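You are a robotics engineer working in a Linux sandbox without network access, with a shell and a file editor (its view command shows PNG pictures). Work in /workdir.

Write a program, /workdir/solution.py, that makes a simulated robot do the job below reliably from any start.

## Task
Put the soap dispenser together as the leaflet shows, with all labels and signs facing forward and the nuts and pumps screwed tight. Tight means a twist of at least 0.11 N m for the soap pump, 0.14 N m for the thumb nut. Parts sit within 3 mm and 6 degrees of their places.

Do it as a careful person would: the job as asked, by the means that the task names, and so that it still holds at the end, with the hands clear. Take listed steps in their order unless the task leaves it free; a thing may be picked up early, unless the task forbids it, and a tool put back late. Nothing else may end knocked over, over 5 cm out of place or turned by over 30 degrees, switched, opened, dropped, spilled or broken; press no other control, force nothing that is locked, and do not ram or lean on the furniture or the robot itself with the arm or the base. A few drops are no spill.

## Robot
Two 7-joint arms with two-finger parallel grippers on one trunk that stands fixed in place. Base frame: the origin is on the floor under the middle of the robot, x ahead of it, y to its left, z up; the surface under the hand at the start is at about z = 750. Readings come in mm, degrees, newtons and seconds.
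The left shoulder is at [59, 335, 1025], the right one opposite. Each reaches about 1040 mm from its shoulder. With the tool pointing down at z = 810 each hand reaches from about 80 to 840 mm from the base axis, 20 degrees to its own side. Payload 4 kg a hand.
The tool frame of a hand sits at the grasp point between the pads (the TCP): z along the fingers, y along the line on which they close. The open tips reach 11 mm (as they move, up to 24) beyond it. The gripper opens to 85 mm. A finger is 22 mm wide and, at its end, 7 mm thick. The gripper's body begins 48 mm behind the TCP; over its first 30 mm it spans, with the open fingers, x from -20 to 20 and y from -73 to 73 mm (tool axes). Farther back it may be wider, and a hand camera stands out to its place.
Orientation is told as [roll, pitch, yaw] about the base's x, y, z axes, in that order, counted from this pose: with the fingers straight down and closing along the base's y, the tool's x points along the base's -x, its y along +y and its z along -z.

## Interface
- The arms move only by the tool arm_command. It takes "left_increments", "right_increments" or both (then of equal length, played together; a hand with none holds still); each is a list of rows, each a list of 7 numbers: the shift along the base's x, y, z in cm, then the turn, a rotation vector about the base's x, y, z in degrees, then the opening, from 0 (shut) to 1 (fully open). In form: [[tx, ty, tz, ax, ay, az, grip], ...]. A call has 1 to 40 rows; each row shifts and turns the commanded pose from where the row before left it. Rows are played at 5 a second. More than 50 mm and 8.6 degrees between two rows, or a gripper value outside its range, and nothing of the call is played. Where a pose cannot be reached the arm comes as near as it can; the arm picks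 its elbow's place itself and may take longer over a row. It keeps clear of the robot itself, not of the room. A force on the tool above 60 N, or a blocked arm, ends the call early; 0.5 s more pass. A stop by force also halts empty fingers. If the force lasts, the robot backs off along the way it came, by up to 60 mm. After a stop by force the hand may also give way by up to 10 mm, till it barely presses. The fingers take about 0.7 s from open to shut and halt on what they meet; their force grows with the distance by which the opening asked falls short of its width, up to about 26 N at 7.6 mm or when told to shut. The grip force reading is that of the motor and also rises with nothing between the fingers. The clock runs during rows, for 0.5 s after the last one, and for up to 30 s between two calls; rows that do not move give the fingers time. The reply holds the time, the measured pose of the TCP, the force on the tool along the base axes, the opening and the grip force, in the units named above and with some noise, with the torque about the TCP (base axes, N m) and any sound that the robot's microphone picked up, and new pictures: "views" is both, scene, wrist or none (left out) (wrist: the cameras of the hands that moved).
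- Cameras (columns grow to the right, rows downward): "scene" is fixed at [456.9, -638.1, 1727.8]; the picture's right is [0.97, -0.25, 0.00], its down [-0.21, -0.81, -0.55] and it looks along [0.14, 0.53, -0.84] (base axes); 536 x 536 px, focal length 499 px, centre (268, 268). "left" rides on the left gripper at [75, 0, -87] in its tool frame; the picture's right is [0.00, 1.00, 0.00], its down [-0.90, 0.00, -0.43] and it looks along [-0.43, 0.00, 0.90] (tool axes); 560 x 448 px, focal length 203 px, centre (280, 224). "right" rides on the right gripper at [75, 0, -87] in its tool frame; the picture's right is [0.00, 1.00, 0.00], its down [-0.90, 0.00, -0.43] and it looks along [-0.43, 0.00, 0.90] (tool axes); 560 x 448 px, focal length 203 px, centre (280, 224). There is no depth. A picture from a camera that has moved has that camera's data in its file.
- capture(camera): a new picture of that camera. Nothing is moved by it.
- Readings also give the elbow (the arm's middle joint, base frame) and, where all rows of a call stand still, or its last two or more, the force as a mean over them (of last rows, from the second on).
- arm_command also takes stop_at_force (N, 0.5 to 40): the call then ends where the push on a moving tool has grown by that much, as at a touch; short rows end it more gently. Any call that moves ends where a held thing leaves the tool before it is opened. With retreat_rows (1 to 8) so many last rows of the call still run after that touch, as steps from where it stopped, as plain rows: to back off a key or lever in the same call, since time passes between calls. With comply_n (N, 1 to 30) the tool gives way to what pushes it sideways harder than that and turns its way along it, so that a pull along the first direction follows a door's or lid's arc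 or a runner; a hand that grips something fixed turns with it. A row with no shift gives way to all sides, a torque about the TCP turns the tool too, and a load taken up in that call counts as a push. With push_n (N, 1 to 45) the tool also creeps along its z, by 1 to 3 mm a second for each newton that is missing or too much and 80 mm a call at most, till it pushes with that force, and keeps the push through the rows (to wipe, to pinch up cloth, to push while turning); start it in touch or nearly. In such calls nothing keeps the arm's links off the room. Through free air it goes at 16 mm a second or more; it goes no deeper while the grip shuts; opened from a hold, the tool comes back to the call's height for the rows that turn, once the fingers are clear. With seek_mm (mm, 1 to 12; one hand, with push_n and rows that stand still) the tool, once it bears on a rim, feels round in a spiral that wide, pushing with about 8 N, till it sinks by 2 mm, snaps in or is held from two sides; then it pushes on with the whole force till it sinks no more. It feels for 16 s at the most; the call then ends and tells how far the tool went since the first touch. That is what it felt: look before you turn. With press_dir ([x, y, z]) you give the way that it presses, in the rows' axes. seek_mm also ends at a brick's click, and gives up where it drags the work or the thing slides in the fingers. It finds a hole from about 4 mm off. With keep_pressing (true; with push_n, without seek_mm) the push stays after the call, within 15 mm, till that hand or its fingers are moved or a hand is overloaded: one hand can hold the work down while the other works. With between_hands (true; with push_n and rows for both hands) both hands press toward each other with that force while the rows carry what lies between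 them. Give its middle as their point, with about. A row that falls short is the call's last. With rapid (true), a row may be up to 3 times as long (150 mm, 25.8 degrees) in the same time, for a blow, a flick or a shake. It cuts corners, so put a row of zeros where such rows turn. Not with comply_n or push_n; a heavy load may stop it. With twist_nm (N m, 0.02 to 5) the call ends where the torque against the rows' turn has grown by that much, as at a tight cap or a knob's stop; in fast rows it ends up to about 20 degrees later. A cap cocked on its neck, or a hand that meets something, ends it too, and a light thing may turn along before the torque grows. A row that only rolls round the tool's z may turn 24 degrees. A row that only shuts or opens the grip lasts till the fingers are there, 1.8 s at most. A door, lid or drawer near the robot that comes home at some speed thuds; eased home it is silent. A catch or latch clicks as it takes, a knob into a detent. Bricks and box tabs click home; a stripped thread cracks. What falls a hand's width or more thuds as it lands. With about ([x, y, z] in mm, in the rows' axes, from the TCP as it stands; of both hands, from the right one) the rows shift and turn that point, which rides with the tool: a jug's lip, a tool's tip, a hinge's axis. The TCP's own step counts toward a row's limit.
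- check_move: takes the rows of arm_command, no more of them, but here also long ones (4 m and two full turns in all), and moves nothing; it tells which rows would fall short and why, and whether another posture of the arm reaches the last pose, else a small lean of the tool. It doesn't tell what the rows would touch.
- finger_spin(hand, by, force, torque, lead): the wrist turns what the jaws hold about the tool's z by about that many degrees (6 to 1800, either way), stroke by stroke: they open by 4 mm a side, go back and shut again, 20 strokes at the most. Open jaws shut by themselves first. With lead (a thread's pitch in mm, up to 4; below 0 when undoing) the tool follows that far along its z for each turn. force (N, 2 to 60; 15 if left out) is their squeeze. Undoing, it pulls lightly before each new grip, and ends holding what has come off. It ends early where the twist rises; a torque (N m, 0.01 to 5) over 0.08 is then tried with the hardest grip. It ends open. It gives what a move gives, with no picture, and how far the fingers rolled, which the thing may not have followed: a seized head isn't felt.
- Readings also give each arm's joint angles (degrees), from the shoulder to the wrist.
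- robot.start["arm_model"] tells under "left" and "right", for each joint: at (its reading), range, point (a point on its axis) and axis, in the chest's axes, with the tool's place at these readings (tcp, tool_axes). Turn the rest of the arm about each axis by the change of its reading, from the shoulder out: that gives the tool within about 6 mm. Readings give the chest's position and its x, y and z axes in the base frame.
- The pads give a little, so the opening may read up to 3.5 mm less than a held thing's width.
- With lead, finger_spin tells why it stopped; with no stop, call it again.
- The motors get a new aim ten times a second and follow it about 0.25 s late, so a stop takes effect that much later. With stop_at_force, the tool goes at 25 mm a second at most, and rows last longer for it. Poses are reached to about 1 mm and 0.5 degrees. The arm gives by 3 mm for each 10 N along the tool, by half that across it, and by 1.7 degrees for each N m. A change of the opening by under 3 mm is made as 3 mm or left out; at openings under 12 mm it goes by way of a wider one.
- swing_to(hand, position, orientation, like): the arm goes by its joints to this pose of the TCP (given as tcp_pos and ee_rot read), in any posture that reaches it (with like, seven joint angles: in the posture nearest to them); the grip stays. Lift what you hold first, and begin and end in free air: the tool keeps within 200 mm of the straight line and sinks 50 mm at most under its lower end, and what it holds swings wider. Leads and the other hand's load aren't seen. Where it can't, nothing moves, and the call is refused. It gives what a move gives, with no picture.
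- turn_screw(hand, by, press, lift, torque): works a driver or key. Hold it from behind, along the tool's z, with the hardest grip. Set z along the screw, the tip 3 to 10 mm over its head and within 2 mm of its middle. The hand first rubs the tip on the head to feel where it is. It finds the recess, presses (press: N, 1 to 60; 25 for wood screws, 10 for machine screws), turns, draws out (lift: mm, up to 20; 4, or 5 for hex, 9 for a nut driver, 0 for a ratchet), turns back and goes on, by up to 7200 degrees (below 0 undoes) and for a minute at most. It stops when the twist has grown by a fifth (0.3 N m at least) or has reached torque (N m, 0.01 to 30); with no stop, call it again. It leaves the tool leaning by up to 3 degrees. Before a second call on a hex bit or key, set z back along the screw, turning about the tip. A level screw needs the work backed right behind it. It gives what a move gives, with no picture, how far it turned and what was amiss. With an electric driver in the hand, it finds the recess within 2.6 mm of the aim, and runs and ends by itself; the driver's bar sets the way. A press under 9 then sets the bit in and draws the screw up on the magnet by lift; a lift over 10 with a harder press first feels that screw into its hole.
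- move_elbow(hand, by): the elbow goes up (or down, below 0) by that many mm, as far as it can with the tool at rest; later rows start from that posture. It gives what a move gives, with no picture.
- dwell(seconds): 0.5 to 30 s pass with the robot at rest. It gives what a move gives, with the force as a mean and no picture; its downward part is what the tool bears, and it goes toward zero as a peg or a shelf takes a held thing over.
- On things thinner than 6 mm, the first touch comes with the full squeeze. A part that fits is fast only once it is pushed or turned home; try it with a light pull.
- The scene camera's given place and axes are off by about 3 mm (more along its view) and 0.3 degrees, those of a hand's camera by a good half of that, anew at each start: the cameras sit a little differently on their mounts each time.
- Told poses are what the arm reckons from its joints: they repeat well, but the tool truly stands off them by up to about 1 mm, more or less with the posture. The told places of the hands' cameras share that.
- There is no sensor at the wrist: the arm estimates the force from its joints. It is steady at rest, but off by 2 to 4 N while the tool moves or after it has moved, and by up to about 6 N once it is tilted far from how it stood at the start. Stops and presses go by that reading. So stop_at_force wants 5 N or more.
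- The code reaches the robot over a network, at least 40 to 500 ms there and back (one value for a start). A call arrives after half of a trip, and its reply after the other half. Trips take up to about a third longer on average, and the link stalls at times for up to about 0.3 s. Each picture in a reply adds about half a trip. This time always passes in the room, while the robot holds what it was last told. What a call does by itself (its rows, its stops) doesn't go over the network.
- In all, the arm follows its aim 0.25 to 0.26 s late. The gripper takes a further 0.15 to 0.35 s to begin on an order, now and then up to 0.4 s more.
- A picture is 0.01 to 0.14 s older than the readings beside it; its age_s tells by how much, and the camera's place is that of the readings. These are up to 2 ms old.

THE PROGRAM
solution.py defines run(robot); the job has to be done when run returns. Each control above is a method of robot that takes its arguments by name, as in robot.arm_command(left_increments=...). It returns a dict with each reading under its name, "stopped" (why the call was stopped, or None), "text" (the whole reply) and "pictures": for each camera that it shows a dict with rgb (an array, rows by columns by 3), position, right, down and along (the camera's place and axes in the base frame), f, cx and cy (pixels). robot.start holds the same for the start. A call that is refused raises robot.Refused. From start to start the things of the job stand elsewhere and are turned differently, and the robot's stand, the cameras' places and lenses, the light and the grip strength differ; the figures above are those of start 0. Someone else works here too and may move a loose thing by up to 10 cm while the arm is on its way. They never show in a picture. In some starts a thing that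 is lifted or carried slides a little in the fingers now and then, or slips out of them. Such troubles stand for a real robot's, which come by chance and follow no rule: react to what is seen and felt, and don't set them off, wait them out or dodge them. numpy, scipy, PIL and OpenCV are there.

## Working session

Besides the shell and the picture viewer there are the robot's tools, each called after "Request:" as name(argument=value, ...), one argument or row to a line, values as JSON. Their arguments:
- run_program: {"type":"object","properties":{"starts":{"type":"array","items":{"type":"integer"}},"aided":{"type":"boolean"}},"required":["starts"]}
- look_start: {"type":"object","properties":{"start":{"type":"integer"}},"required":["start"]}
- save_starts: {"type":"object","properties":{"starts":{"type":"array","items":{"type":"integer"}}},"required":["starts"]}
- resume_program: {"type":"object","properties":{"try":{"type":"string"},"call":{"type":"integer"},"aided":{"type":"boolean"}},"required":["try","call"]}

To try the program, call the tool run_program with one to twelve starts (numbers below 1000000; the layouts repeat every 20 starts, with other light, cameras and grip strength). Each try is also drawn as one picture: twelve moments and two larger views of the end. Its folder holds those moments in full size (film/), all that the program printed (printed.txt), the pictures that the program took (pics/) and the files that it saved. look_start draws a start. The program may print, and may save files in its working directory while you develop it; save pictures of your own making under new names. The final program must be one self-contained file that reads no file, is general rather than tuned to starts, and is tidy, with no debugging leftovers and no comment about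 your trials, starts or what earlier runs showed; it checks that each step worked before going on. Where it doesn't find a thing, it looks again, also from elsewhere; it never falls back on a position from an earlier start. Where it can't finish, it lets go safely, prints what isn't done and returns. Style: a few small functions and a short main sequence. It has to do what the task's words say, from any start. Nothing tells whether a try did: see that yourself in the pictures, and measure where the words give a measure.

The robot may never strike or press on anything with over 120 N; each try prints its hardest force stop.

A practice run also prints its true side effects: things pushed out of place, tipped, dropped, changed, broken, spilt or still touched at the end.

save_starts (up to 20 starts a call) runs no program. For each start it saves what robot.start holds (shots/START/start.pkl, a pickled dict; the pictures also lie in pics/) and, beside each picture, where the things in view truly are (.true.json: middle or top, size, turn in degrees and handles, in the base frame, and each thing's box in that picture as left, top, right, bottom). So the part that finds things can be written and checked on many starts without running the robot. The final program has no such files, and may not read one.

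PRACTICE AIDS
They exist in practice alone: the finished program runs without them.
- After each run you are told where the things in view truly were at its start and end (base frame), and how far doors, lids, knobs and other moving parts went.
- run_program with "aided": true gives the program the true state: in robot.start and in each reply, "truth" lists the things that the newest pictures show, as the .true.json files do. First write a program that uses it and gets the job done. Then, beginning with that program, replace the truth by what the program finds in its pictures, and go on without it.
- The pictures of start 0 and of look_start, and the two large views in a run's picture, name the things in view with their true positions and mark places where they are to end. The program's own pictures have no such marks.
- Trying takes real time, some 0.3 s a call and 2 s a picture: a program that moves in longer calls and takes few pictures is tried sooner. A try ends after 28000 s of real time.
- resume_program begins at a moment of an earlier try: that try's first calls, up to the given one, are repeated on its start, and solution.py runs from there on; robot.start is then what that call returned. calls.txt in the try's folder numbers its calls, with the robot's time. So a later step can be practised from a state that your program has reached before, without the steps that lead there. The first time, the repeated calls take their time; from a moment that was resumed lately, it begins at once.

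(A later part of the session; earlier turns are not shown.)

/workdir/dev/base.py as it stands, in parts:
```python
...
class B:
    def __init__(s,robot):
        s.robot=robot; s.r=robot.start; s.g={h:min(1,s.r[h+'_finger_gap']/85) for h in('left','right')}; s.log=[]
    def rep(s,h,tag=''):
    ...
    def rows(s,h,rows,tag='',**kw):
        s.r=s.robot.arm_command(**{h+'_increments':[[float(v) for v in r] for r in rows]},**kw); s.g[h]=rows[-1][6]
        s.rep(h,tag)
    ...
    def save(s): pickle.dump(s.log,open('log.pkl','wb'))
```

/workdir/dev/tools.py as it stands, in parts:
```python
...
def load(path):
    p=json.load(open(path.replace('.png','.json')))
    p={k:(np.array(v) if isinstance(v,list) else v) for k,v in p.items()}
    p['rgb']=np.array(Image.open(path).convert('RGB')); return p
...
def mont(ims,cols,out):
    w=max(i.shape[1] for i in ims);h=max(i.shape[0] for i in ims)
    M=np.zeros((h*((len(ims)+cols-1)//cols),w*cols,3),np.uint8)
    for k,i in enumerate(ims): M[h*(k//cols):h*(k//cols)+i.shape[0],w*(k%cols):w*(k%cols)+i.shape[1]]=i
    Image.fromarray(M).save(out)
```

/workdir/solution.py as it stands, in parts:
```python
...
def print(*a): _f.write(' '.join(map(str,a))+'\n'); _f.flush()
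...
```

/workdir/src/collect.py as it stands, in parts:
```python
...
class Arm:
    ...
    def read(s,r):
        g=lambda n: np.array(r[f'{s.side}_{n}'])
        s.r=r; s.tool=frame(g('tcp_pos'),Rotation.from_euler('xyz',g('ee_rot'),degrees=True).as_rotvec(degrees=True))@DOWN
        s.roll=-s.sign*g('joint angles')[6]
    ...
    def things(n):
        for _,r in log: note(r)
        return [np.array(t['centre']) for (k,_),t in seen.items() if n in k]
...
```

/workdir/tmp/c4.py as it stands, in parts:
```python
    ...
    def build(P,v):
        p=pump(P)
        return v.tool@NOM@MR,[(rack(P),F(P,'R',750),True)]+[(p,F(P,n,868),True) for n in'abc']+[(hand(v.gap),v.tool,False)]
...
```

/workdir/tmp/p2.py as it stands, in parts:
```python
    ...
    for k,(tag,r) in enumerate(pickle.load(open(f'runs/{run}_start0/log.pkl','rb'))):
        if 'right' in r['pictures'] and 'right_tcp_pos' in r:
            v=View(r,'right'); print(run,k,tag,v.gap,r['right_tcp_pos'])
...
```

Request:
run_program(
  starts=[34,35,36,37,38,39],
  aided=true,
)

```text
start 34: the program ran to its end; ended at 94 s after 24 calls; force stops 0; side effects: none; picture: runs/016_start34/film.png
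truly, at the start (base frame, mm): dispenser stand middle [494.0, -58.0, 817.0], turned -51.0 degrees; shampoo refill middle [545.0, 210.0, 825.0], turned -81.0 degrees; shampoo sign middle [480.0, 220.0, 772.0], turned -90.0 degrees; conditioner refill middle [595.0, 298.0, 825.0], turned -95.0 degrees; conditioner sign middle [480.0, 148.0, 772.0], turned -90.0 degrees; body wash refill middle [615.0, 220.0, 825.0], turned -87.0 degrees; body wash sign middle [480.0, 292.0, 772.0], turned -90.0 degrees; lock plate middle [682.0, -92.0, 774.0], turned -90.0 degrees; soap pump middle [608.0, -326.0, 842.0], turned -90.0 degrees; soap pump middle [607.0, -396.0, 842.0], turned -90.0 degrees; soap pump middle [607.0, -466.0, 842.0], turned -90.0 degrees; thumb nut middle [485.0, -525.0, 757.0], turned -119.0 degrees; thumb nut middle [509.0, -309.0, 765.0], turned -163.0 degrees; refill board middle [555.0, 220.0, 758.0], turned -90.0 degrees; pump board middle [575.0, -396.0, 809.0], turned -90.0 degrees
truly, at the end (base frame, mm): dispenser stand middle [494.0, -58.0, 817.0], turned -51.0 degrees; shampoo refill middle [545.0, 210.0, 825.0], turned -81.0 degrees; shampoo sign middle [480.0, 220.0, 772.0], turned -90.0 degrees; conditioner refill middle [595.0, 298.0, 825.0], turned -95.0 degrees; conditioner sign middle [480.0, 148.0, 772.0], turned -90.0 degrees; body wash refill middle [615.0, 220.0, 825.0], turned -87.0 degrees; body wash sign middle [480.0, 292.0, 772.0], turned -90.0 degrees; lock plate middle [682.0, -92.0, 774.0], turned -90.0 degrees; soap pump middle [608.0, -326.0, 842.0], turned -90.0 degrees; soap pump middle [607.0, -396.0, 842.0], turned -90.0 degrees; soap pump middle [607.0, -466.0, 842.0], turned -90.0 degrees; thumb nut middle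 [485.0, -525.0, 757.0], turned -119.0 degrees; thumb nut middle [509.0, -309.0, 765.0], turned -163.0 degrees; pump board middle [575.0, -396.0, 809.0], turned -90.0 degrees; plate rest middle [682.0, -92.0, 760.0], turned -90.0 degrees; dispenser leaflet middle [860.0, -121.0, 883.0], turned -82.0 degrees

start 35: the program ran to its end; ended at 94 s after 24 calls; force stops 0; side effects: none; picture: runs/016_start35/film.png
truly, at the start (base frame, mm): dispenser stand middle [386.0, -96.0, 817.0], turned 105.0 degrees; shampoo refill middle [484.0, 126.0, 825.0], turned -84.0 degrees; shampoo sign middle [379.0, 205.0, 772.0], turned -90.0 degrees; conditioner refill middle [494.0, 282.0, 825.0], turned -95.0 degrees; conditioner sign middle [379.0, 133.0, 772.0], turned -90.0 degrees; body wash refill middle [514.0, 204.0, 825.0], turned -87.0 degrees; body wash sign middle [379.0, 277.0, 772.0], turned -90.0 degrees; lock plate middle [557.0, -78.0, 774.0], turned -88.0 degrees; soap pump middle [522.0, -324.0, 842.0], turned -91.0 degrees; soap pump middle [521.0, -394.0, 842.0], turned -91.0 degrees; soap pump middle [520.0, -464.0, 842.0], turned -91.0 degrees; thumb nut middle [410.0, -485.0, 765.0], turned 139.0 degrees; thumb nut middle [490.0, -523.0, 757.0], turned 172.0 degrees; refill board middle [454.0, 204.0, 758.0], turned -90.0 degrees; pump board middle [489.0, -394.0, 809.0], turned -91.0 degrees; plate rest middle [557.0, -78.0, 760.0], turned -88.0 degrees
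truly, at the end (base frame, mm): dispenser stand middle [386.0, -96.0, 817.0], turned 105.0 degrees; shampoo refill middle [484.0, 126.0, 825.0], turned -84.0 degrees; shampoo sign middle [379.0, 205.0, 772.0], turned -90.0 degrees; conditioner refill middle [494.0, 282.0, 825.0], turned -95.0 degrees; conditioner sign middle [379.0, 133.0, 772.0], turned -90.0 degrees; body wash refill middle [514.0, 204.0, 825.0], turned -87.0 degrees; body wash sign middle [379.0, 277.0, 772.0], turned -90.0 degrees; lock plate middle [557.0, -78.0, 774.0], turned -88.0 degrees; soap pump middle [522.0, -324.0, 842.0], turned -91.0 degrees; soap pump middle [521.0, -394.0, 842.0], turned -91.0 degrees; soap pump middle [520.0, -464.0, 842.0], turned -91.0 degrees; thumb nut middle [410.0, -485.0, 765.0], turned 139.0 degrees; thumb nut middle [490.0, -523.0, 757.0], turned 172.0 degrees; pump board middle [489.0, -394.0, 809.0], turned -91.0 degrees

start 36: the program ran to its end; ended at 96 s after 24 calls; force stops 0; side effects: none; picture: runs/016_start36/film.png
truly, at the start (base frame, mm): dispenser stand middle [529.0, -120.0, 817.0], turned -78.0 degrees; shampoo refill middle [646.0, 125.0, 825.0], turned 18.0 degrees; shampoo sign middle [480.0, 220.0, 772.0], turned -90.0 degrees; conditioner refill middle [595.0, 298.0, 825.0], turned -95.0 degrees; conditioner sign middle [480.0, 148.0, 772.0], turned -90.0 degrees; body wash refill middle [615.0, 220.0, 825.0], turned -87.0 degrees; body wash sign middle [480.0, 292.0, 772.0], turned -90.0 degrees; lock plate middle [664.0, -110.0, 774.0], turned -93.0 degrees; soap pump middle [600.0, -361.0, 842.0], turned -99.0 degrees; soap pump middle [590.0, -430.0, 842.0], turned -99.0 degrees; soap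 pump middle [579.0, -499.0, 842.0], turned -99.0 degrees; thumb nut middle [636.0, -488.0, 765.0], turned -92.0 degrees; thumb nut middle [489.0, -419.0, 765.0], turned -175.0 degrees; refill board middle [555.0, 220.0, 758.0], turned -90.0 degrees; pump board middle [558.0, -425.0, 809.0], turned -99.0 degrees; plate rest middle [664.0, -110.0, 760.0], turned -93.0 degrees
truly, at the end (base frame, mm): dispenser stand middle [529.0, -120.0, 817.0], turned -78.0 degrees; shampoo refill middle [646.0, 125.0, 825.0], turned 18.0 degrees; shampoo sign middle [480.0, 220.0, 772.0], turned -90.0 degrees; conditioner refill middle [595.0, 298.0, 825.0], turned -95.0 degrees; conditioner sign middle [480.0, 148.0, 772.0], turned -90.0 degrees; body wash refill middle [615.0, 220.0, 825.0], turned -87.0 degrees; body wash sign middle [480.0, 292.0, 772.0], turned -90.0 degrees; lock plate middle [664.0, -110.0, 774.0], turned -93.0 degrees; soap pump middle [600.0, -361.0, 842.0], turned -99.0 degrees; soap pump middle [590.0, -430.0, 842.0], turned -99.0 degrees; soap pump middle [579.0, -499.0, 842.0], turned -99.0 degrees; thumb nut middle [636.0, -488.0, 765.0], turned -92.0 degrees; thumb nut middle [489.0, -419.0, 765.0], turned -175.0 degrees; pump board middle [558.0, -425.0, 809.0], turned -99.0 degrees; plate rest middle [664.0, -110.0, 760.0], turned -93.0 degrees

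start 37: the program ran to its end; ended at 80 s after 24 calls; force stops 0; side effects: none; picture: runs/016_start37/film.png
truly, at the start (base frame, mm): dispenser stand middle [333.0, -16.0, 817.0], turned -61.0 degrees; shampoo refill middle [470.0, 237.0, 825.0], turned -84.0 degrees; shampoo sign middle [330.0, 320.0, 772.0], turned -90.0 degrees; conditioner refill middle [445.0, 398.0, 825.0], turned -95.0 degrees; conditioner sign middle [330.0, 248.0, 772.0], turned -90.0 degrees; body wash refill middle [465.0, 320.0, 825.0], turned -87.0 degrees; body wash sign middle [330.0, 392.0, 772.0], turned -90.0 degrees; lock plate middle [501.0, -7.0, 774.0], turned -90.0 degrees; soap pump middle [430.0, -252.0, 842.0], turned -101.0 degrees; soap pump middle [417.0, -321.0, 842.0], turned -101.0 degrees; soap pump middle [403.0, -389.0, 842.0], turned -101.0 degrees; thumb nut middle [310.0, -236.0, 765.0], turned 171.0 degrees; thumb nut middle [514.0, -421.0, 757.0], turned 123.0 degrees; refill board middle [405.0, 320.0, 758.0], turned -90.0 degrees; pump board middle [385.0, -315.0, 809.0], turned -101.0 degrees; plate rest middle [501.0, -7.0, 760.0], turned -90.0 degrees
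truly, at the end (base frame, mm): dispenser stand middle [333.0, -16.0, 817.0], turned -61.0 degrees; shampoo refill middle [470.0, 237.0, 825.0], turned -84.0 degrees; shampoo sign middle [330.0, 320.0, 772.0], turned -90.0 degrees; conditioner refill middle [445.0, 398.0, 825.0], turned -95.0 degrees; conditioner sign middle [330.0, 248.0, 772.0], turned -90.0 degrees; body wash refill middle [465.0, 320.0, 825.0], turned -87.0 degrees; body wash sign middle [330.0, 392.0, 772.0], turned -90.0 degrees; lock plate middle [501.0, -7.0, 774.0], turned -90.0 degrees; soap pump middle [430.0, -252.0, 842.0], turned -101.0 degrees; soap pump middle [417.0, -321.0, 842.0], turned -101.0 degrees; soap pump middle [403.0, -389.0, 842.0], turned -101.0 degrees; thumb nut middle [310.0, -236.0, 765.0], turned 171.0 degrees; thumb nut middle [514.0, -421.0, 757.0], turned 123.0 degrees; pump board middle [385.0, -315.0, 809.0], turned -101.0 degrees; refill board middle [405.0, 320.0, 758.0], turned -90.0 degrees; duster middle [869.0, -359.0, 769.0], its own corners [[946.0, -340.0, 752.0], [853.0, -383.0, 752.0], [794.0, -468.0, 752.0], [928.0, -307.0, 755.0]], 29% lying open

start 38: the program ran to its end; ended at 88 s after 24 calls; force stops 0; side effects: none; picture: runs/016_start38/film.png
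truly, at the start (base frame, mm): dispenser stand middle [441.0, 35.0, 817.0], turned -118.0 degrees; shampoo refill middle [490.0, 289.0, 825.0], turned 110.0 degrees; shampoo sign middle [430.0, 370.0, 772.0], turned -90.0 degrees; conditioner refill middle [545.0, 448.0, 825.0], turned -95.0 degrees; conditioner sign middle [430.0, 298.0, 772.0], turned -90.0 degrees; body wash refill middle [565.0, 370.0, 825.0], turned -87.0 degrees; body wash sign middle [430.0, 442.0, 772.0], turned -90.0 degrees; lock plate middle [612.0, 63.0, 774.0], turned -90.0 degrees; soap pump middle [537.0, -223.0, 842.0], turned -102.0 degrees; soap pump middle [523.0, -292.0, 842.0], turned -102.0 degrees; soap pump middle [508.0, -360.0, 842.0], turned -102.0 degrees; thumb nut middle [406.0, -365.0, 765.0], turned 53.0 degrees; refill board middle [505.0, 370.0, 758.0], turned -90.0 degrees; pump board middle [491.0, -285.0, 809.0], turned -102.0 degrees; plate rest middle [612.0, 63.0, 760.0], turned -90.0 degrees
truly, at the end (base frame, mm): dispenser stand middle [441.0, 35.0, 817.0], turned -118.0 degrees; shampoo refill middle [490.0, 289.0, 825.0], turned 110.0 degrees; shampoo sign middle [430.0, 370.0, 772.0], turned -90.0 degrees; conditioner refill middle [545.0, 448.0, 825.0], turned -95.0 degrees; conditioner sign middle [430.0, 298.0, 772.0], turned -90.0 degrees; body wash refill middle [565.0, 370.0, 825.0], turned -87.0 degrees; body wash sign middle [430.0, 442.0, 772.0], turned -90.0 degrees; lock plate middle [612.0, 63.0, 774.0], turned -90.0 degrees; soap pump middle [537.0, -223.0, 842.0], turned -102.0 degrees; soap pump middle [523.0, -292.0, 842.0], turned -102.0 degrees; soap pump middle [508.0, -360.0, 842.0], turned -102.0 degrees; thumb nut middle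 [593.0, -278.0, 765.0], turned -2.0 degrees; thumb nut middle [406.0, -365.0, 765.0], turned 53.0 degrees; pump board middle [491.0, -285.0, 809.0], turned -102.0 degrees; dispenser leaflet middle [806.0, -19.0, 883.0], turned -95.0 degrees; plate rest middle [612.0, 63.0, 760.0], turned -90.0 degrees

start 39: the program ran to its end; ended at 86 s after 24 calls; force stops 0; side effects: none; picture: runs/016_start39/film.png
truly, at the start (base frame, mm): dispenser stand middle [469.0, -6.0, 817.0], turned -88.0 degrees; shampoo refill middle [604.0, 243.0, 825.0], turned 53.0 degrees; shampoo sign middle [430.0, 320.0, 772.0], turned -90.0 degrees; conditioner refill middle [545.0, 398.0, 825.0], turned -95.0 degrees; conditioner sign middle [430.0, 248.0, 772.0], turned -90.0 degrees; body wash refill middle [565.0, 320.0, 825.0], turned -87.0 degrees; body wash sign middle [430.0, 392.0, 772.0], turned -90.0 degrees; lock plate middle [597.0, -8.0, 774.0], turned -82.0 degrees; soap pump middle [536.0, -281.0, 842.0], turned -103.0 degrees; soap pump middle [520.0, -349.0, 842.0], turned -103.0 degrees; soap pump middle [504.0, -418.0, 842.0], turned -103.0 degrees; thumb nut middle [588.0, -299.0, 765.0], turned -101.0 degrees; thumb nut middle [480.0, -269.0, 765.0], turned 17.0 degrees; pump board middle [489.0, -342.0, 809.0], turned -103.0 degrees; refill board middle [505.0, 320.0, 758.0], turned -90.0 degrees; plate rest middle [597.0, -8.0, 760.0], turned -82.0 degrees
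truly, at the end (base frame, mm): dispenser stand middle [469.0, -6.0, 817.0], turned -88.0 degrees; shampoo refill middle [604.0, 243.0, 825.0], turned 53.0 degrees; shampoo sign middle [430.0, 320.0, 772.0], turned -90.0 degrees; conditioner refill middle [545.0, 398.0, 825.0], turned -95.0 degrees; conditioner sign middle [430.0, 248.0, 772.0], turned -90.0 degrees; body wash refill middle [565.0, 320.0, 825.0], turned -87.0 degrees; body wash sign middle [430.0, 392.0, 772.0], turned -90.0 degrees; lock plate middle [597.0, -8.0, 774.0], turned -82.0 degrees; soap pump middle [536.0, -281.0, 842.0], turned -103.0 degrees; soap pump middle [520.0, -349.0, 842.0], turned -103.0 degrees; soap pump middle [504.0, -418.0, 842.0], turned -103.0 degrees; thumb nut middle [588.0, -299.0, 765.0], turned -101.0 degrees; thumb nut middle [480.0, -269.0, 765.0], turned 17.0 degrees; pump board middle [489.0, -342.0, 809.0], turned -103.0 degrees; plate rest middle [597.0, -8.0, 760.0], turned -82.0 degrees; dispenser leaflet middle [820.0, -76.0, 883.0], turned -106.0 degrees
```

```bash
cd /workdir; mkdir -p data; for d in runs/014_* runs/015_* runs/016_*; do s=${d##*start}; ln -sf ../$d/log.pkl data/$s.pkl; done; cat > tmp/v1.py <<'EOF'
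import sys; sys.path.insert(0,'dev')
from tools import *
ims=[]
for s in map(int,sys.argv[2:]):
    for tag,r in pickle.load(open(f'data/{s}.pkl','rb')):
        if tag==sys.argv[1]: ims.append(cv2.resize(list(r['pictures'].values())[0]['rgb'][:380][::-1,::-1],None,fx=.83,fy=.83,interpolation=cv2.INTER_AREA))
mont(ims,3,'tmp/a.png')
EOF
python3 tmp/v1.py survey 24 32
```

```text
(no output)
```

View /workdir/tmp/a.png

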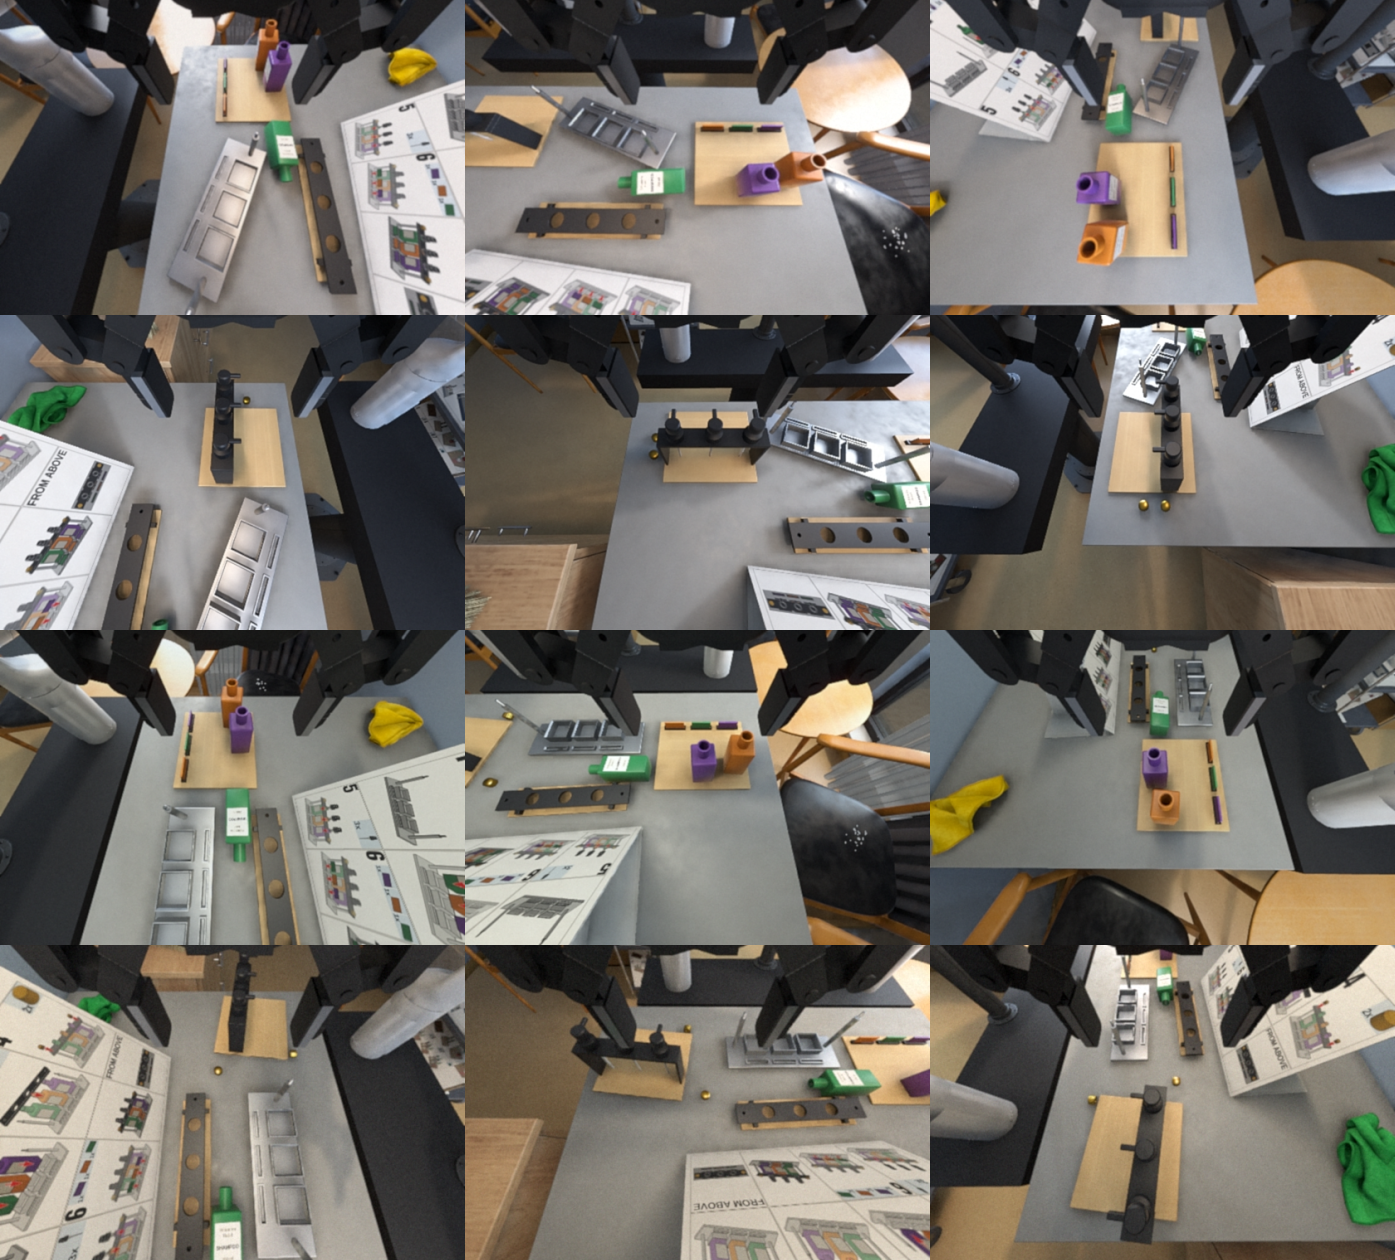

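```bash
cd /workdir; cat > src/a_geometry.py <<'EOF'
"""Assembles the soap dispenser. Lengths are in mm, angles in degrees, poses are 4 x 4 matrices."""
from functools import lru_cache
from itertools import product

import cv2
import numpy as np
from numpy.linalg import inv, norm
from scipy.spatial import Delaunay, cKDTree
from scipy.spatial.transform import Rotation

TABLE = 750
UP = np.array([0.0, 0.0, 1.0])


class Trouble(Exception):
    """A step did not work out."""


# ---------------------------------------------------------------- geometry

def frame(shift=(0, 0, 0), turn=(0, 0, 0)):
    pose = np.eye(4)
    pose[:3, :3] = Rotation.from_rotvec(turn, degrees=True).as_matrix()
    pose[:3, 3] = shift
    return pose


def apply(pose, points):
    return np.asarray(points, float) @ pose[:3, :3].T + pose[:3, 3]


def moved(pose, shift=(0, 0, 0), turn=(0, 0, 0)):
    """The pose shifted, and turned about its own origin, in the base's axes."""
    return frame(pose[:3, 3] + shift, turn) @ frame(-pose[:3, 3]) @ pose


def between(start, end):
    """The shift and the turn that take one pose to another."""
    return end[:3, 3] - start[:3, 3], Rotation.from_matrix(end[:3, :3] @ start[:3, :3].T).as_rotvec(degrees=True)


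def unit(vectors):
    return vectors / np.maximum(norm(vectors, axis=-1, keepdims=True), 1e-9)


def wrap(angle):
    return (angle + 180) % 360 - 180


def steps(low, high, step):
    return np.linspace(low, high, int(abs(high - low) / step + 0.99) + 1)


def grid(*axes):
    return np.stack(np.meshgrid(*axes, indexing="ij"), -1).reshape(-1, len(axes))


class Shape:
    """Solids, which block sight and fingers, and the edges that show in a picture."""

    def __init__(self):
        self.boxes, self.rods = np.zeros((0, 6)), np.zeros((0, 5))
        self.edges, self.cloud = np.zeros((0, 10)), np.zeros((0, 3))

    def edge(self, points, along, fillet, outward):
        """A rounded edge is listed once for each side on which it can be the outline."""
        for radius in {fillet, -fillet}:
            columns = np.broadcast_arrays(points, along, outward)
            self.edges = np.r_[self.edges, np.column_stack([*columns, np.full(len(points), radius)])]

    def line(self, start, end, fillet=0, outward=(0, 0, 0)):
        span = np.subtract(end, start)
        count = int(norm(span) / 3) + 1
        self.edge(start + np.outer(np.arange(count) + 0.5, span / count), unit(span), fillet, outward)

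    def ring(self, x, y, z, radius, fillet=0):
        angles = steps(0, 2 * np.pi, min(0.5, 2.5 / radius))[1:]
        out = np.c_[np.cos(angles), np.sin(angles), 0 * angles]
        self.edge((x, y, z - fillet) + out * (radius - fillet), np.cross(UP, out), fillet, unit(out + UP) * (fillet > 0))

    def rim(self, x, y, z, half_x, half_y):
        for side in (-1, 1):
            self.line((x - half_x + 1, y + side * half_y, z), (x + half_x - 1, y + side * half_y, z))
            self.line((x + side * half_x, y - half_y + 1, z), (x + side * half_x, y + half_y - 1, z))

    def box(self, x, y, low, high, half_x, half_y, fillet=0, drawn=True):
        middle, half = np.array([x, y, (low + high) / 2]), np.array([half_x, half_y, (high - low) / 2])
        self.boxes = np.r_[self.boxes, [[*middle, *(half - 0.3 * fillet)]]]
        points = grid(*(steps(-h, h, 5) for h in half))
        self.cloud = np.r_[self.cloud, middle + points[(abs(points) > half - 0.01).any(1)]]
        for axis, u, v in product(range(3 * drawn), (-1, 1), (-1, 1)):
            out, span = np.roll([0, u, v], axis), np.eye(3)[axis] * (half - fillet - 0.5)
            corner = middle + out * (half - fillet)
            self.line(corner - span, corner + span, fillet, unit(out) * (fillet > 0))

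    def rod(self, x, y, low, high, radius, fillet=0, rims=True):
        self.rods = np.r_[self.rods, [[x, y, (low + high) / 2, radius - 0.3 * fillet, (high - low) / 2 - 0.3 * fillet]]]
        r, angle, z = grid(steps(radius, radius / 3, 5), steps(0, 6.2, min(1, 3 / radius)), steps(low, high, 4)).T
        self.cloud = np.r_[self.cloud, np.c_[x + r * np.cos(angle), y + r * np.sin(angle), z]]
        self.line((x, y, low + 0.5), (x, y, high - 0.5 - fillet), radius)
        if rims:
            self.ring(x, y, low, radius)
            self.ring(x, y, high, radius, fillet)

    def outline(self, eye):
        """Points on the edges that face an eye, and the edges' directions there."""
        points, along, outward, radius = np.split(self.edges, [3, 6, 9], 1)
        normal = unit(np.cross(along, points - eye)) * np.sign(radius)
        points = points + normal * abs(radius)
        shown = (normal * outward).sum(1) >= 0.69 * norm(outward, axis=1)
        shown[shown] = ~self.hides(eye, points[shown], -0.3)
        return points[shown], along[shown]

    def hides(self, eye, points, margin):
        """Which points lie behind a solid, grown by the margin, as seen from an eye."""
        rays = (points - eye + 1e-6)[:, None]
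        middle, half = (self.boxes[:, :3] - eye) / rays, (self.boxes[:, 3:] + margin) / abs(rays)
        enter, leave = (middle - half).max(2), (middle + half).min(2)
        hidden = ((enter < leave) & (enter < 1) & (leave > 0)).any(1)
        axis, flat = self.rods[:, :2] - eye[:2], (rays[..., :2] ** 2).sum(2)
        middle = rays[:, 0, :2] @ axis.T / flat
        half = np.sqrt(np.maximum(middle ** 2 - ((axis ** 2).sum(1) - (self.rods[:, 3] + margin) ** 2) / flat, 0))
        level, thick = (self.rods[:, 2] - eye[2]) / rays[..., 2], (self.rods[:, 4] + margin) / abs(rays[..., 2])
        enter, leave = np.maximum(middle - half, level - thick), np.minimum(middle + half, level + thick)
        return hidden | ((enter < leave) & (enter < 1) & (leave > 0)).any(1)
EOF
cat > tmp/v2.py <<'EOF'
import sys; sys.path.insert(0,'dev')
from tools import *
ims=[]
for s in (20,23,27,31):
    L=[r for tag,r in pickle.load(open(f'data/{s}.pkl','rb')) if tag=='calib']
    for r in (L[0],L[4]):
        ims.append(cv2.resize(list(r['pictures'].values())[0]['rgb'][95:275,130:430],None,fx=2.3,fy=2.3,interpolation=cv2.INTER_CUBIC)[::-1,::-1][:350])
mont(ims,2,'tmp/a.png')
EOF
python3 tmp/v2.py
```

```text
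(no output)
```

View /workdir/tmp/a.png

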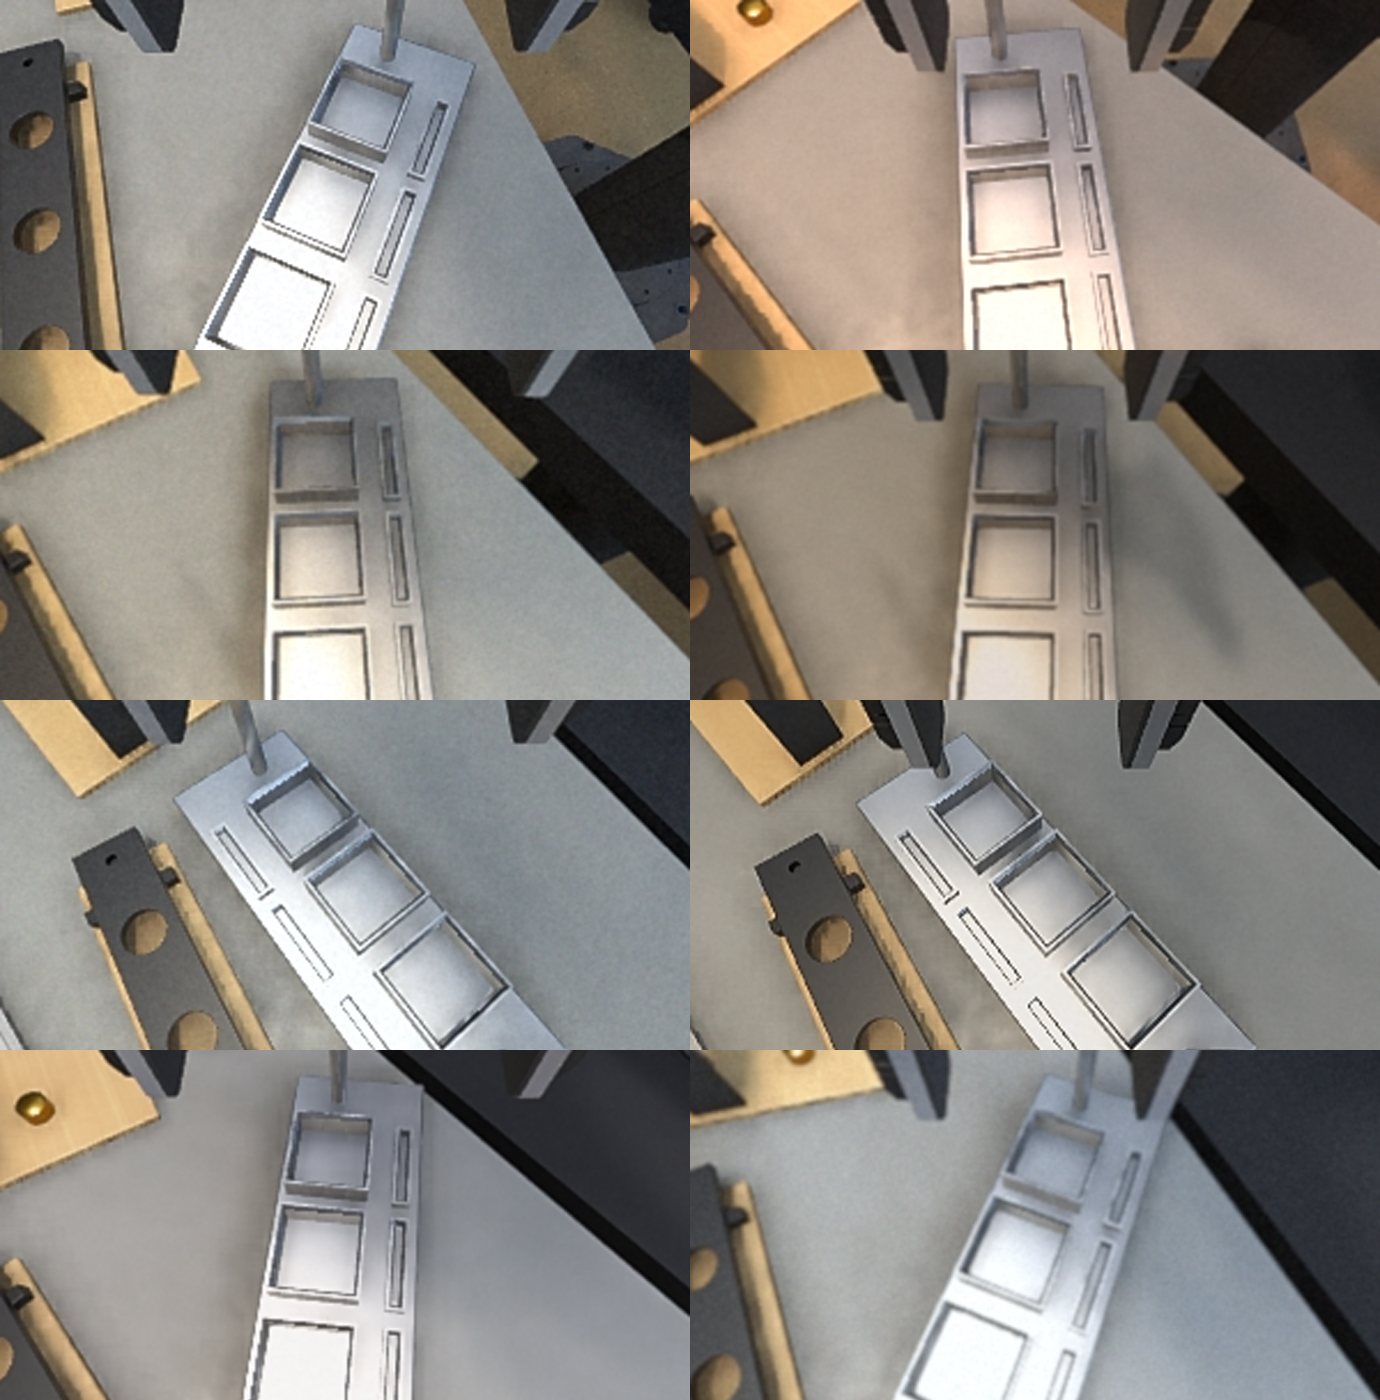

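```bash
cd /workdir; cat > src/c_sight.py <<'EOF'


# ---------------------------------------------------------------- seeing

class View:
    """One picture of a hand camera."""

    def __init__(self, arm, picture):
        self.arm, self.tool, self.fingers = arm, arm.tool, hand_shape(round(arm.gap, 1))
        self.focal, self.centre = picture["f"], np.array([picture["cx"], picture["cy"]]) - 0.5
        self.rgb = picture["rgb"].astype(np.float32) / 255
        self.light = cv2.GaussianBlur(self.rgb ** 2.2, (0, 0), 0.5)

    @property
    def camera(self):
        return self.tool @ self.arm.mount

    def pixels(self, points):
        local = apply(inv(self.camera), points)
        return self.centre + self.focal * local[..., :2] / np.maximum(local[..., 2:], 1)

    def sees(self, points, things, fingers=True):
        """Which points lie in the picture, clear of the fingers and of the given things."""
        seen = (abs(self.pixels(points) - self.centre) < self.centre - 4).all(1)
        for shape, pose in [(self.fingers, self.tool)] * fingers + [(thing.shape, thing.pose) for thing in things]:
            back = inv(pose)
            seen[seen] = ~shape.hides(apply(back, self.camera[:3, 3]), apply(back, points[seen]), 0.8)
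        return seen

    def contour(self, shape, pose, things, fingers=True):
        """The visible edge points of a shape and the edges' directions, in the base frame."""
        points, along = shape.outline(apply(inv(pose), self.camera[:3, 3]))
        points, along = apply(pose, points), along @ pose[:3, :3].T
        seen = self.sees(points, things, fingers)
        return points[seen], along[seen]

    def match(self, points, along, reach):
        """For each edge point: how far off the picture's edge is (px), its weight, and px per mm of shift."""
        pixels = self.pixels(points)
        tangent = unit(self.pixels(points + 0.1 * along) - pixels)
        normal = tangent[:, ::-1] * (1, -1)
        offsets = np.arange(-reach - 1, reach + 1.1, 0.5)
        probes = pixels[:, None] + offsets[:, None] * normal[:, None]
        profile = sum(sample(self.light, probes + side * tangent[:, None], cv2.INTER_CUBIC) for side in (-1, 0, 1)) / 3
        slope = norm(profile[:, 2:] - profile[:, :-2], axis=2) / np.maximum(profile.mean((1, 2)), 0.004)[:, None] ** 0.77
        peaks = (slope[:, 1:-1] >= slope[:, 2:]) & (slope[:, 1:-1] >= slope[:, :-2])
        merit = peaks * np.minimum(slope[:, 1:-1], 0.45) * np.exp(-1.4 * (offsets[2:-2] / reach) ** 2)
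        best = merit.argmax(1)
        before, top, after = (slope[np.arange(len(best)), best + k] for k in range(3))
        miss = offsets[best + 2] + np.clip(0.25 * (before - after) / np.minimum(before - 2 * top + after, -1e-6), -0.5, 0.5)
        gain = np.stack([((self.pixels(points + 0.1 * axis) - pixels) * normal).sum(1) for axis in np.eye(3)], 1) * 10
        return miss, np.clip(top / 0.18 - 0.3, 0, 1) * (merit.max(1) > 0), gain


def sample(image, pixels, mode=cv2.INTER_LINEAR):
    return cv2.remap(image, pixels.astype(np.float32), None, mode)


def leverage(points, gain, origin, axes):
    """How the edge offsets change with a shift (mm) and a turn (degrees) about an origin."""
    return np.c_[gain @ axes, np.radians(np.cross(points - origin, gain) @ axes)]


def solve(rows, miss, weight, reach, drift, sway):
    """One robust least-squares step, held back towards the first guess by its sway."""
    step = np.zeros(len(sway))
    for _ in range(5):
        weighted = rows.T * weight / (1 + (4 * (miss - rows @ step) / reach) ** 2)
        step = np.linalg.solve(weighted @ rows + np.diag(1 / np.square(sway)), weighted @ miss - drift / np.square(sway))
    return step


def fit(shape, pose, views, others, sway, axes=np.eye(3), reaches=(5, 3, 2, 1.5, 1.5)):
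    """Pulls a shape onto the pictures' edges. Returns its pose and the share of its edges that are met."""
    contours, drift, share = [], np.zeros(6), 0
    for turn, reach in enumerate(reaches):
        if turn % 2 == 0:
            contours, anchor = [(view, *view.contour(shape, pose, others)) for view in views], inv(pose)
        change = pose @ anchor
        found = [(apply(change, points), *view.match(apply(change, points), along @ change[:3, :3].T, reach))
                 for view, points, along in contours if len(points) > 3]
        if not found:
            return pose, 0
        points, miss, weight, gain = map(np.concatenate, zip(*found))
        step = solve(leverage(points, gain, pose[:3, 3], axes), miss, weight, reach, drift, sway)
        pose, drift = moved(pose, axes @ step[:3], axes @ step[3:]), drift + step
        share = (weight * np.exp(-miss ** 2)).sum() / (len(miss) + 5)
    return pose, share


def calibrate(arm, stand, views, others):
    """Finds how a camera sits on its hand, from its own finger pads and from the stand."""
    drift, sway = np.zeros(12), [2, 2, 2, 0.25, 0.25, 0.25, 9, 9, 2, 0.05, 0.05, 9]
    for reach in (6, 5, 4, 3, 2, 2, 1.5, 1.5, 1.5):
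        found = []
        for view, is_stand in product(views, (False, True)):
            body = (stand.shape, stand.pose, others) if is_stand else (view.fingers, view.tool, [])
            points, along = view.contour(*body, fingers=is_stand)
            miss, weight, gain = view.match(points, along, reach)
            found.append((np.c_[-leverage(points, gain, view.camera[:3, 3], view.camera[:3, :3]),
                                leverage(points, gain, stand.pose[:3, 3], np.eye(3)) * is_stand], miss, weight))
        step = solve(*map(np.concatenate, zip(*found)), reach, drift, sway)
        arm.mount = arm.mount @ frame(step[:3], step[3:6])
        stand.pose, drift = moved(stand.pose, step[6:9], step[9:]), drift + step
EOF
cat > dev/off.py <<'EOF'
"""offline helpers: exec the sources, load data"""
import sys,pickle,types,glob,json
import numpy as np, cv2
from PIL import Image
np.set_printoptions(precision=2,suppress=True,linewidth=170)
def source(parts,ns):
    for p in parts: exec(compile(open(glob.glob(f'/workdir/src/{p}_*.py')[0]).read(),p,'exec'),ns)
def mont(ims,cols,out='/workdir/tmp/a.png'):
    w=max(i.shape[1] for i in ims);h=max(i.shape[0] for i in ims)
    M=np.zeros((h*((len(ims)+cols-1)//cols),w*cols,3),np.uint8)
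    for k,i in enumerate(ims): M[h*(k//cols):h*(k//cols)+i.shape[0],w*(k%cols):w*(k%cols)+i.shape[1]]=i
    Image.fromarray(M).save(out)
def crop(v,pts,size=340,pad=8,g=.8,dots=True,extra=None,label=None):
    uv=v.pixels(pts); lo,hi=uv.min(0)-pad,uv.max(0)+pad; c=(lo+hi)/2; size=np.broadcast_to(size,2); s=(size/(hi-lo)).min()
    M=np.array([[-s,0,size[0]/2+c[0]*s],[0,-s,size[1]/2+c[1]*s]])
    im=(255*np.clip(cv2.warpAffine(v.rgb,M,tuple(int(x) for x in size),flags=cv2.INTER_CUBIC),0,1)**g).astype(np.uint8)
    for P,col in ((uv if dots else [],(255,0,0)),([] if extra is None else v.pixels(extra),(0,255,255))):
        for p in P: cv2.circle(im,tuple(((M[:,:2]@p+M[:,2])*16).astype(int).tolist()),14,col,-1,cv2.LINE_AA,4)
    if label: cv2.putText(im,label,(2,13),0,.45,(255,255,0))
    return im
class Start:
    def __init__(s,n,ns,tags=None):
        Rot=ns['Rotation']; s.n=n; log=pickle.load(open(f'/workdir/data/{n}.pkl','rb')); s.views=[]; s.arms={}; seen={}
        for tag,r in log:
            for t in r.get('truth',[]):
                if not any(k==t['name'] and np.linalg.norm(np.subtract(u['centre'],t['centre']))<15 for (k,_),u in seen.items()): seen[t['name'],len(seen)]=t
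            for side,p in r['pictures'].items():
                if side=='scene': continue
                tool=ns['frame'](r[side+'_tcp_pos'],Rot.from_euler('xyz',r[side+'_ee_rot'],degrees=True).as_rotvec(degrees=True))@ns['frame'](turn=(0,180,0))
                a=s.arms.setdefault(side,types.SimpleNamespace(side=side,mount=ns['frame']((75,0,-87),Rot.from_euler('xyz',[-25.55,0,90],degrees=True).as_rotvec(degrees=True))))
                a.tool,a.gap=tool,r[side+'_finger_gap']
                if tags is None or tag in tags:
                    v=ns['View'](a,p); v.tag=tag; v.gap=a.gap; s.views.append(v)
        s.truth=list(seen.values())
    def t(s,name): return [t for t in s.truth if name in t['name']]
    def v(s,tag,side=None): return [v for v in s.views if v.tag in tag.split() and side in(None,v.arm.side)]
def dims(build,D,items,ns,free=None,sig=2.,reach=1.5,rounds=2):
    """items: (view,pose,others,fingers); build(D,view)->shape. Returns updated D."""
    D=dict(D); free=free or list(D); apply=ns['apply']; inv=np.linalg.inv; D0=dict(D)
    for _ in range(rounds):
        R=[];M=[];W=[]; cache={}
        for v,pose,others,fingers in items:
            def sh(k):
                key=(k,None if fingers else v.gap)
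                if key not in cache: cache[key]=build({**D,**({k:D[k]+1e-4} if k else {})},v)
                return cache[key]
            eye=apply(inv(pose),v.camera[:3,3])
            def raw(s):
                p,a,o,r=np.split(s.edges,[3,6,9],1); n=ns['unit'](np.cross(a,p-eye))*np.sign(r); return p+n*abs(r),a,(n*o).sum(1)>=.69*np.linalg.norm(o,axis=1)
            p,a,ok=raw(sh(None)); ok&=~sh(None).hides(eye,p,-.3); ok&=v.sees(apply(pose,p),others,fingers)
            if ok.sum()<4: continue
            m,w,g=v.match(apply(pose,p[ok]),a[ok]@pose[:3,:3].T,reach); g=g@pose[:3,:3]
            R.append(np.array([(((raw(sh(k))[0]-p)[ok]*g).sum(1)*1e4 if len(sh(k).edges)==len(p) else 0*m) for k in free]).T); M.append(m); W.append(w*.1)
        R,M,W=map(np.concatenate,(R,M,W))
        st=ns['solve'](R,M,W,reach,np.array([D[k]-D0[k] for k in free]),[sig]*len(free))
        for k,d in zip(free,st): D[k]+=d
    print(' '.join(f'{k}={D[k]:.2f}' for k in free),'| med',np.median(abs(M[W>.05])).round(3),len(M))
    return D
EOF
cat > tmp/k1.py <<'EOF'
import sys; sys.path.insert(0,'dev')
from off import *
ns=globals(); source('ac',ns)
def tip(gap): return np.sqrt(57.5**2-(gap/2-5.7)**2)-33
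H=dict(t1=.3,g1=.2,g2=.2,t2=.2,g3=1.2,t3=37.3,g4=7.3)
def hand(gap,H):
    s=Shape(); t=tip(gap); g=gap/2
    for k in(-1,1):
        s.box(0,k*(g+3.7),t-37.2,t-.5,10.5,3.3,drawn=False); s.box(0,k*(g+10.5),t-46,t-7,9,4,drawn=False)
        s.box(0,k*(g+17),t-68,t-40,15,15,drawn=False); s.box(0,k*(g/2+33),t-96,t-48,21,g/4+22,drawn=False)
        for a,b in (((-7,g,t+H['t1']),(7,g,t+H['t1'])),((-11,g+H['g1'],t-30),(-11,g+H['g1'],t-5)),((11,g+2,t+H['t2']),(11,g+6,t+H['t2'])),
                    ((11,g+H['g3'],t-35),(11,g+H['g3'],t-4)),((11,g+2,t-H['t3']),(11,g+5.5,t-H['t3'])),((11,g+H['g4'],t-35),(11,g+H['g4'],t-1.1))):
            s.line(np.array(a)*(1,k,1),np.array(b)*(1,k,1))
    s.box(0,0,-112,-48,22,45,drawn=False); return s
def hand_shape(gap): return hand(gap,H)
D=dict(hx=145.1,hy=50.1,f=1.5,pitch=70,py=16,po=28.1,ph=32.5,pi=25,pl=29.5,sy=-35,sox=30,soy=5.7,sh=20,six=27,siy=3,sl=17.5,qx=125,qy=16,qh=118,qr=6.02,th=135,tr=3)
def stand(P,v=None):
    s=Shape(); s.box(0,0,0,12,P['hx'],P['hy'],P['f'])
    for k in(-1,0,1):
        x=k*P['pitch']
        for y,ox,oy,h,ix,iy,l in((P['py'],P['po'],P['po'],P['ph'],P['pi'],P['pi'],P['pl']),(P['sy'],P['sox'],P['soy'],P['sh'],P['six'],P['siy'],P['sl'])):
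            s.rim(x,y,12,ox,oy); s.rim(x,y,h,ox,oy); s.rim(x,y,12,ix,iy); s.rim(x,y,l,ix,iy)
            for u in(-1,1):
                s.box(x+u*(ox+ix)/2,y,0,l,(ox-ix)/2,oy,drawn=False); s.box(x,y+u*(oy+iy)/2,0,l,ox,(oy-iy)/2,drawn=False)
                s.box(x+u*(ox-.6),y,0,h,.6,oy,drawn=False); s.box(x,y+u*(oy-.6),0,h,ox,.6,drawn=False)
    for k in(-1,1):
        s.rod(k*P['qx'],P['qy'],12,P['qh'],P['qr']); s.rod(k*P['qx'],P['qy'],P['qh'],P['th'],P['tr'])
    return s
if __name__=='__main__':
    S=[Start(n,ns,['calib']) for n in range(20,40)]
    for s in S:
        t=s.t('stand')[0]; s.p0=frame((*t['centre'][:2],750),(0,0,t['yaw'])); s.st={h:types.SimpleNamespace(pose=s.p0) for h in s.arms}; s.m0=s.arms['left'].mount
    for it in range(4):
        sh=stand(D); E=[]
        for s in S:
            for h,a in s.arms.items():
                for v in s.v('calib',h): v.fingers=hand(v.gap,H)
                st=s.st[h]; st.shape=sh; st.pose=s.p0; a.mount=s.m0; calibrate(a,st,s.v('calib',h),[])
                E.append([*np.concatenate(between(s.p0,st.pose))[[0,1,2,5]],*np.concatenate(between(np.eye(4),inv(s.m0)@a.mount))])
        E=np.array(E); print('mean',E.mean(0),'\nsd  ',E.std(0),'L-R sd',(E[::2]-E[1::2])[:,:4].std(0))
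        D=dims(stand,D,[(v,s.st[v.arm.side].pose,[],True) for s in S for v in s.views],ns,rounds=1)
        H=dims(lambda P,v:hand(v.gap,P),H,[(v,v.tool,[],False) for s in S for v in s.views],ns,rounds=1)
    pickle.dump((D,H),open('tmp/DH.pkl','wb'))
    mont([crop(v,v.contour(v.fingers,v.tool,[],False)[0],(690,230),g=.6) for v in S[3].views[:2]+S[7].views[4:]]+[crop(v,v.contour(sh,s.st[v.arm.side].pose,[])[0],(690,230)) for s in (S[2],S[10]) for v in s.views[:1]],2)
EOF
time python3 tmp/k1.py
```

```text
mean [-0.41  0.26 -2.95  0.   -0.01  0.6   0.06  0.27  0.01  0.01] 
sd   [0.77 0.67 0.78 0.36 0.75 1.14 1.95 0.14 0.1  0.06] L-R sd [0.49 0.77 0.75 0.2 ]
hx=145.24 hy=49.66 f=1.75 pitch=70.25 py=15.93 po=27.82 ph=31.52 pi=24.95 pl=30.13 sy=-35.02 sox=29.56 soy=5.32 sh=18.46 six=27.01 siy=3.04 sl=15.62 qx=125.37 qy=15.85 qh=118.83 qr=5.88 th=134.53 tr=2.93 | med 0.421 185212
t1=0.32 g1=-0.08 g2=0.20 t2=-0.05 g3=1.38 t3=37.48 g4=6.52 | med 0.458 8979
mean [-0.4   0.3  -2.8   0.   -0.06  0.54 -0.01  0.25  0.02  0.01] 
sd   [0.72 0.65 0.57 0.34 0.75 1.01 1.98 0.12 0.11 0.07] L-R sd [0.54 0.75 0.65 0.15]
hx=145.27 hy=49.30 f=1.95 pitch=70.44 py=15.80 po=27.69 ph=30.72 pi=24.77 pl=30.97 sy=-35.06 sox=28.99 soy=5.17 sh=18.33 six=26.86 siy=3.11 sl=13.94 qx=125.53 qy=15.74 qh=119.36 qr=5.89 th=134.55 tr=2.94 | med 0.359 180158
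t1=0.22 g1=-0.05 g2=0.20 t2=-0.45 g3=1.44 t3=37.51 g4=6.47 | med 0.11 8952
mean [-0.32  0.31 -2.69  0.   -0.04  0.55 -0.08  0.26  0.01  0.01] 
sd   [0.7  0.63 0.51 0.33 0.74 1.02 1.98 0.12 0.11 0.07] L-R sd [0.61 0.75 0.61 0.14]
hx=145.34 hy=49.11 f=2.35 pitch=70.59 py=15.66 po=27.71 ph=30.02 pi=24.66 pl=31.35 sy=-35.06 sox=28.53 soy=5.14 sh=18.53 six=26.72 siy=3.14 sl=13.69 qx=125.65 qy=15.67 qh=119.32 qr=5.90 th=134.52 tr=2.95 | med 0.335 178748
t1=0.16 g1=-0.04 g2=0.20 t2=-0.98 g3=1.46 t3=37.54 g4=6.49 | med 0.087 8942
mean [-0.2   0.29 -2.68  0.01 -0.04  0.6  -0.17  0.29  0.01  0.01] 
sd   [0.65 0.61 0.47 0.33 0.73 1.   1.98 0.12 0.1  0.07] L-R sd [0.68 0.8  0.66 0.14]
hx=145.40 hy=49.01 f=2.61 pitch=70.67 py=15.52 po=27.73 ph=28.42 pi=24.62 pl=31.37 sy=-34.91 sox=28.25 soy=5.22 sh=19.31 six=26.60 siy=3.25 sl=14.46 qx=125.80 qy=15.57 qh=119.13 qr=5.91 th=134.38 tr=2.94 | med 0.313 171108
t1=0.11 g1=-0.03 g2=0.20 t2=-1.20 g3=1.48 t3=37.58 g4=6.51 | med 0.083 8934
real	1m29.430s
user	1m28.663s
sys	0m1.319s
```

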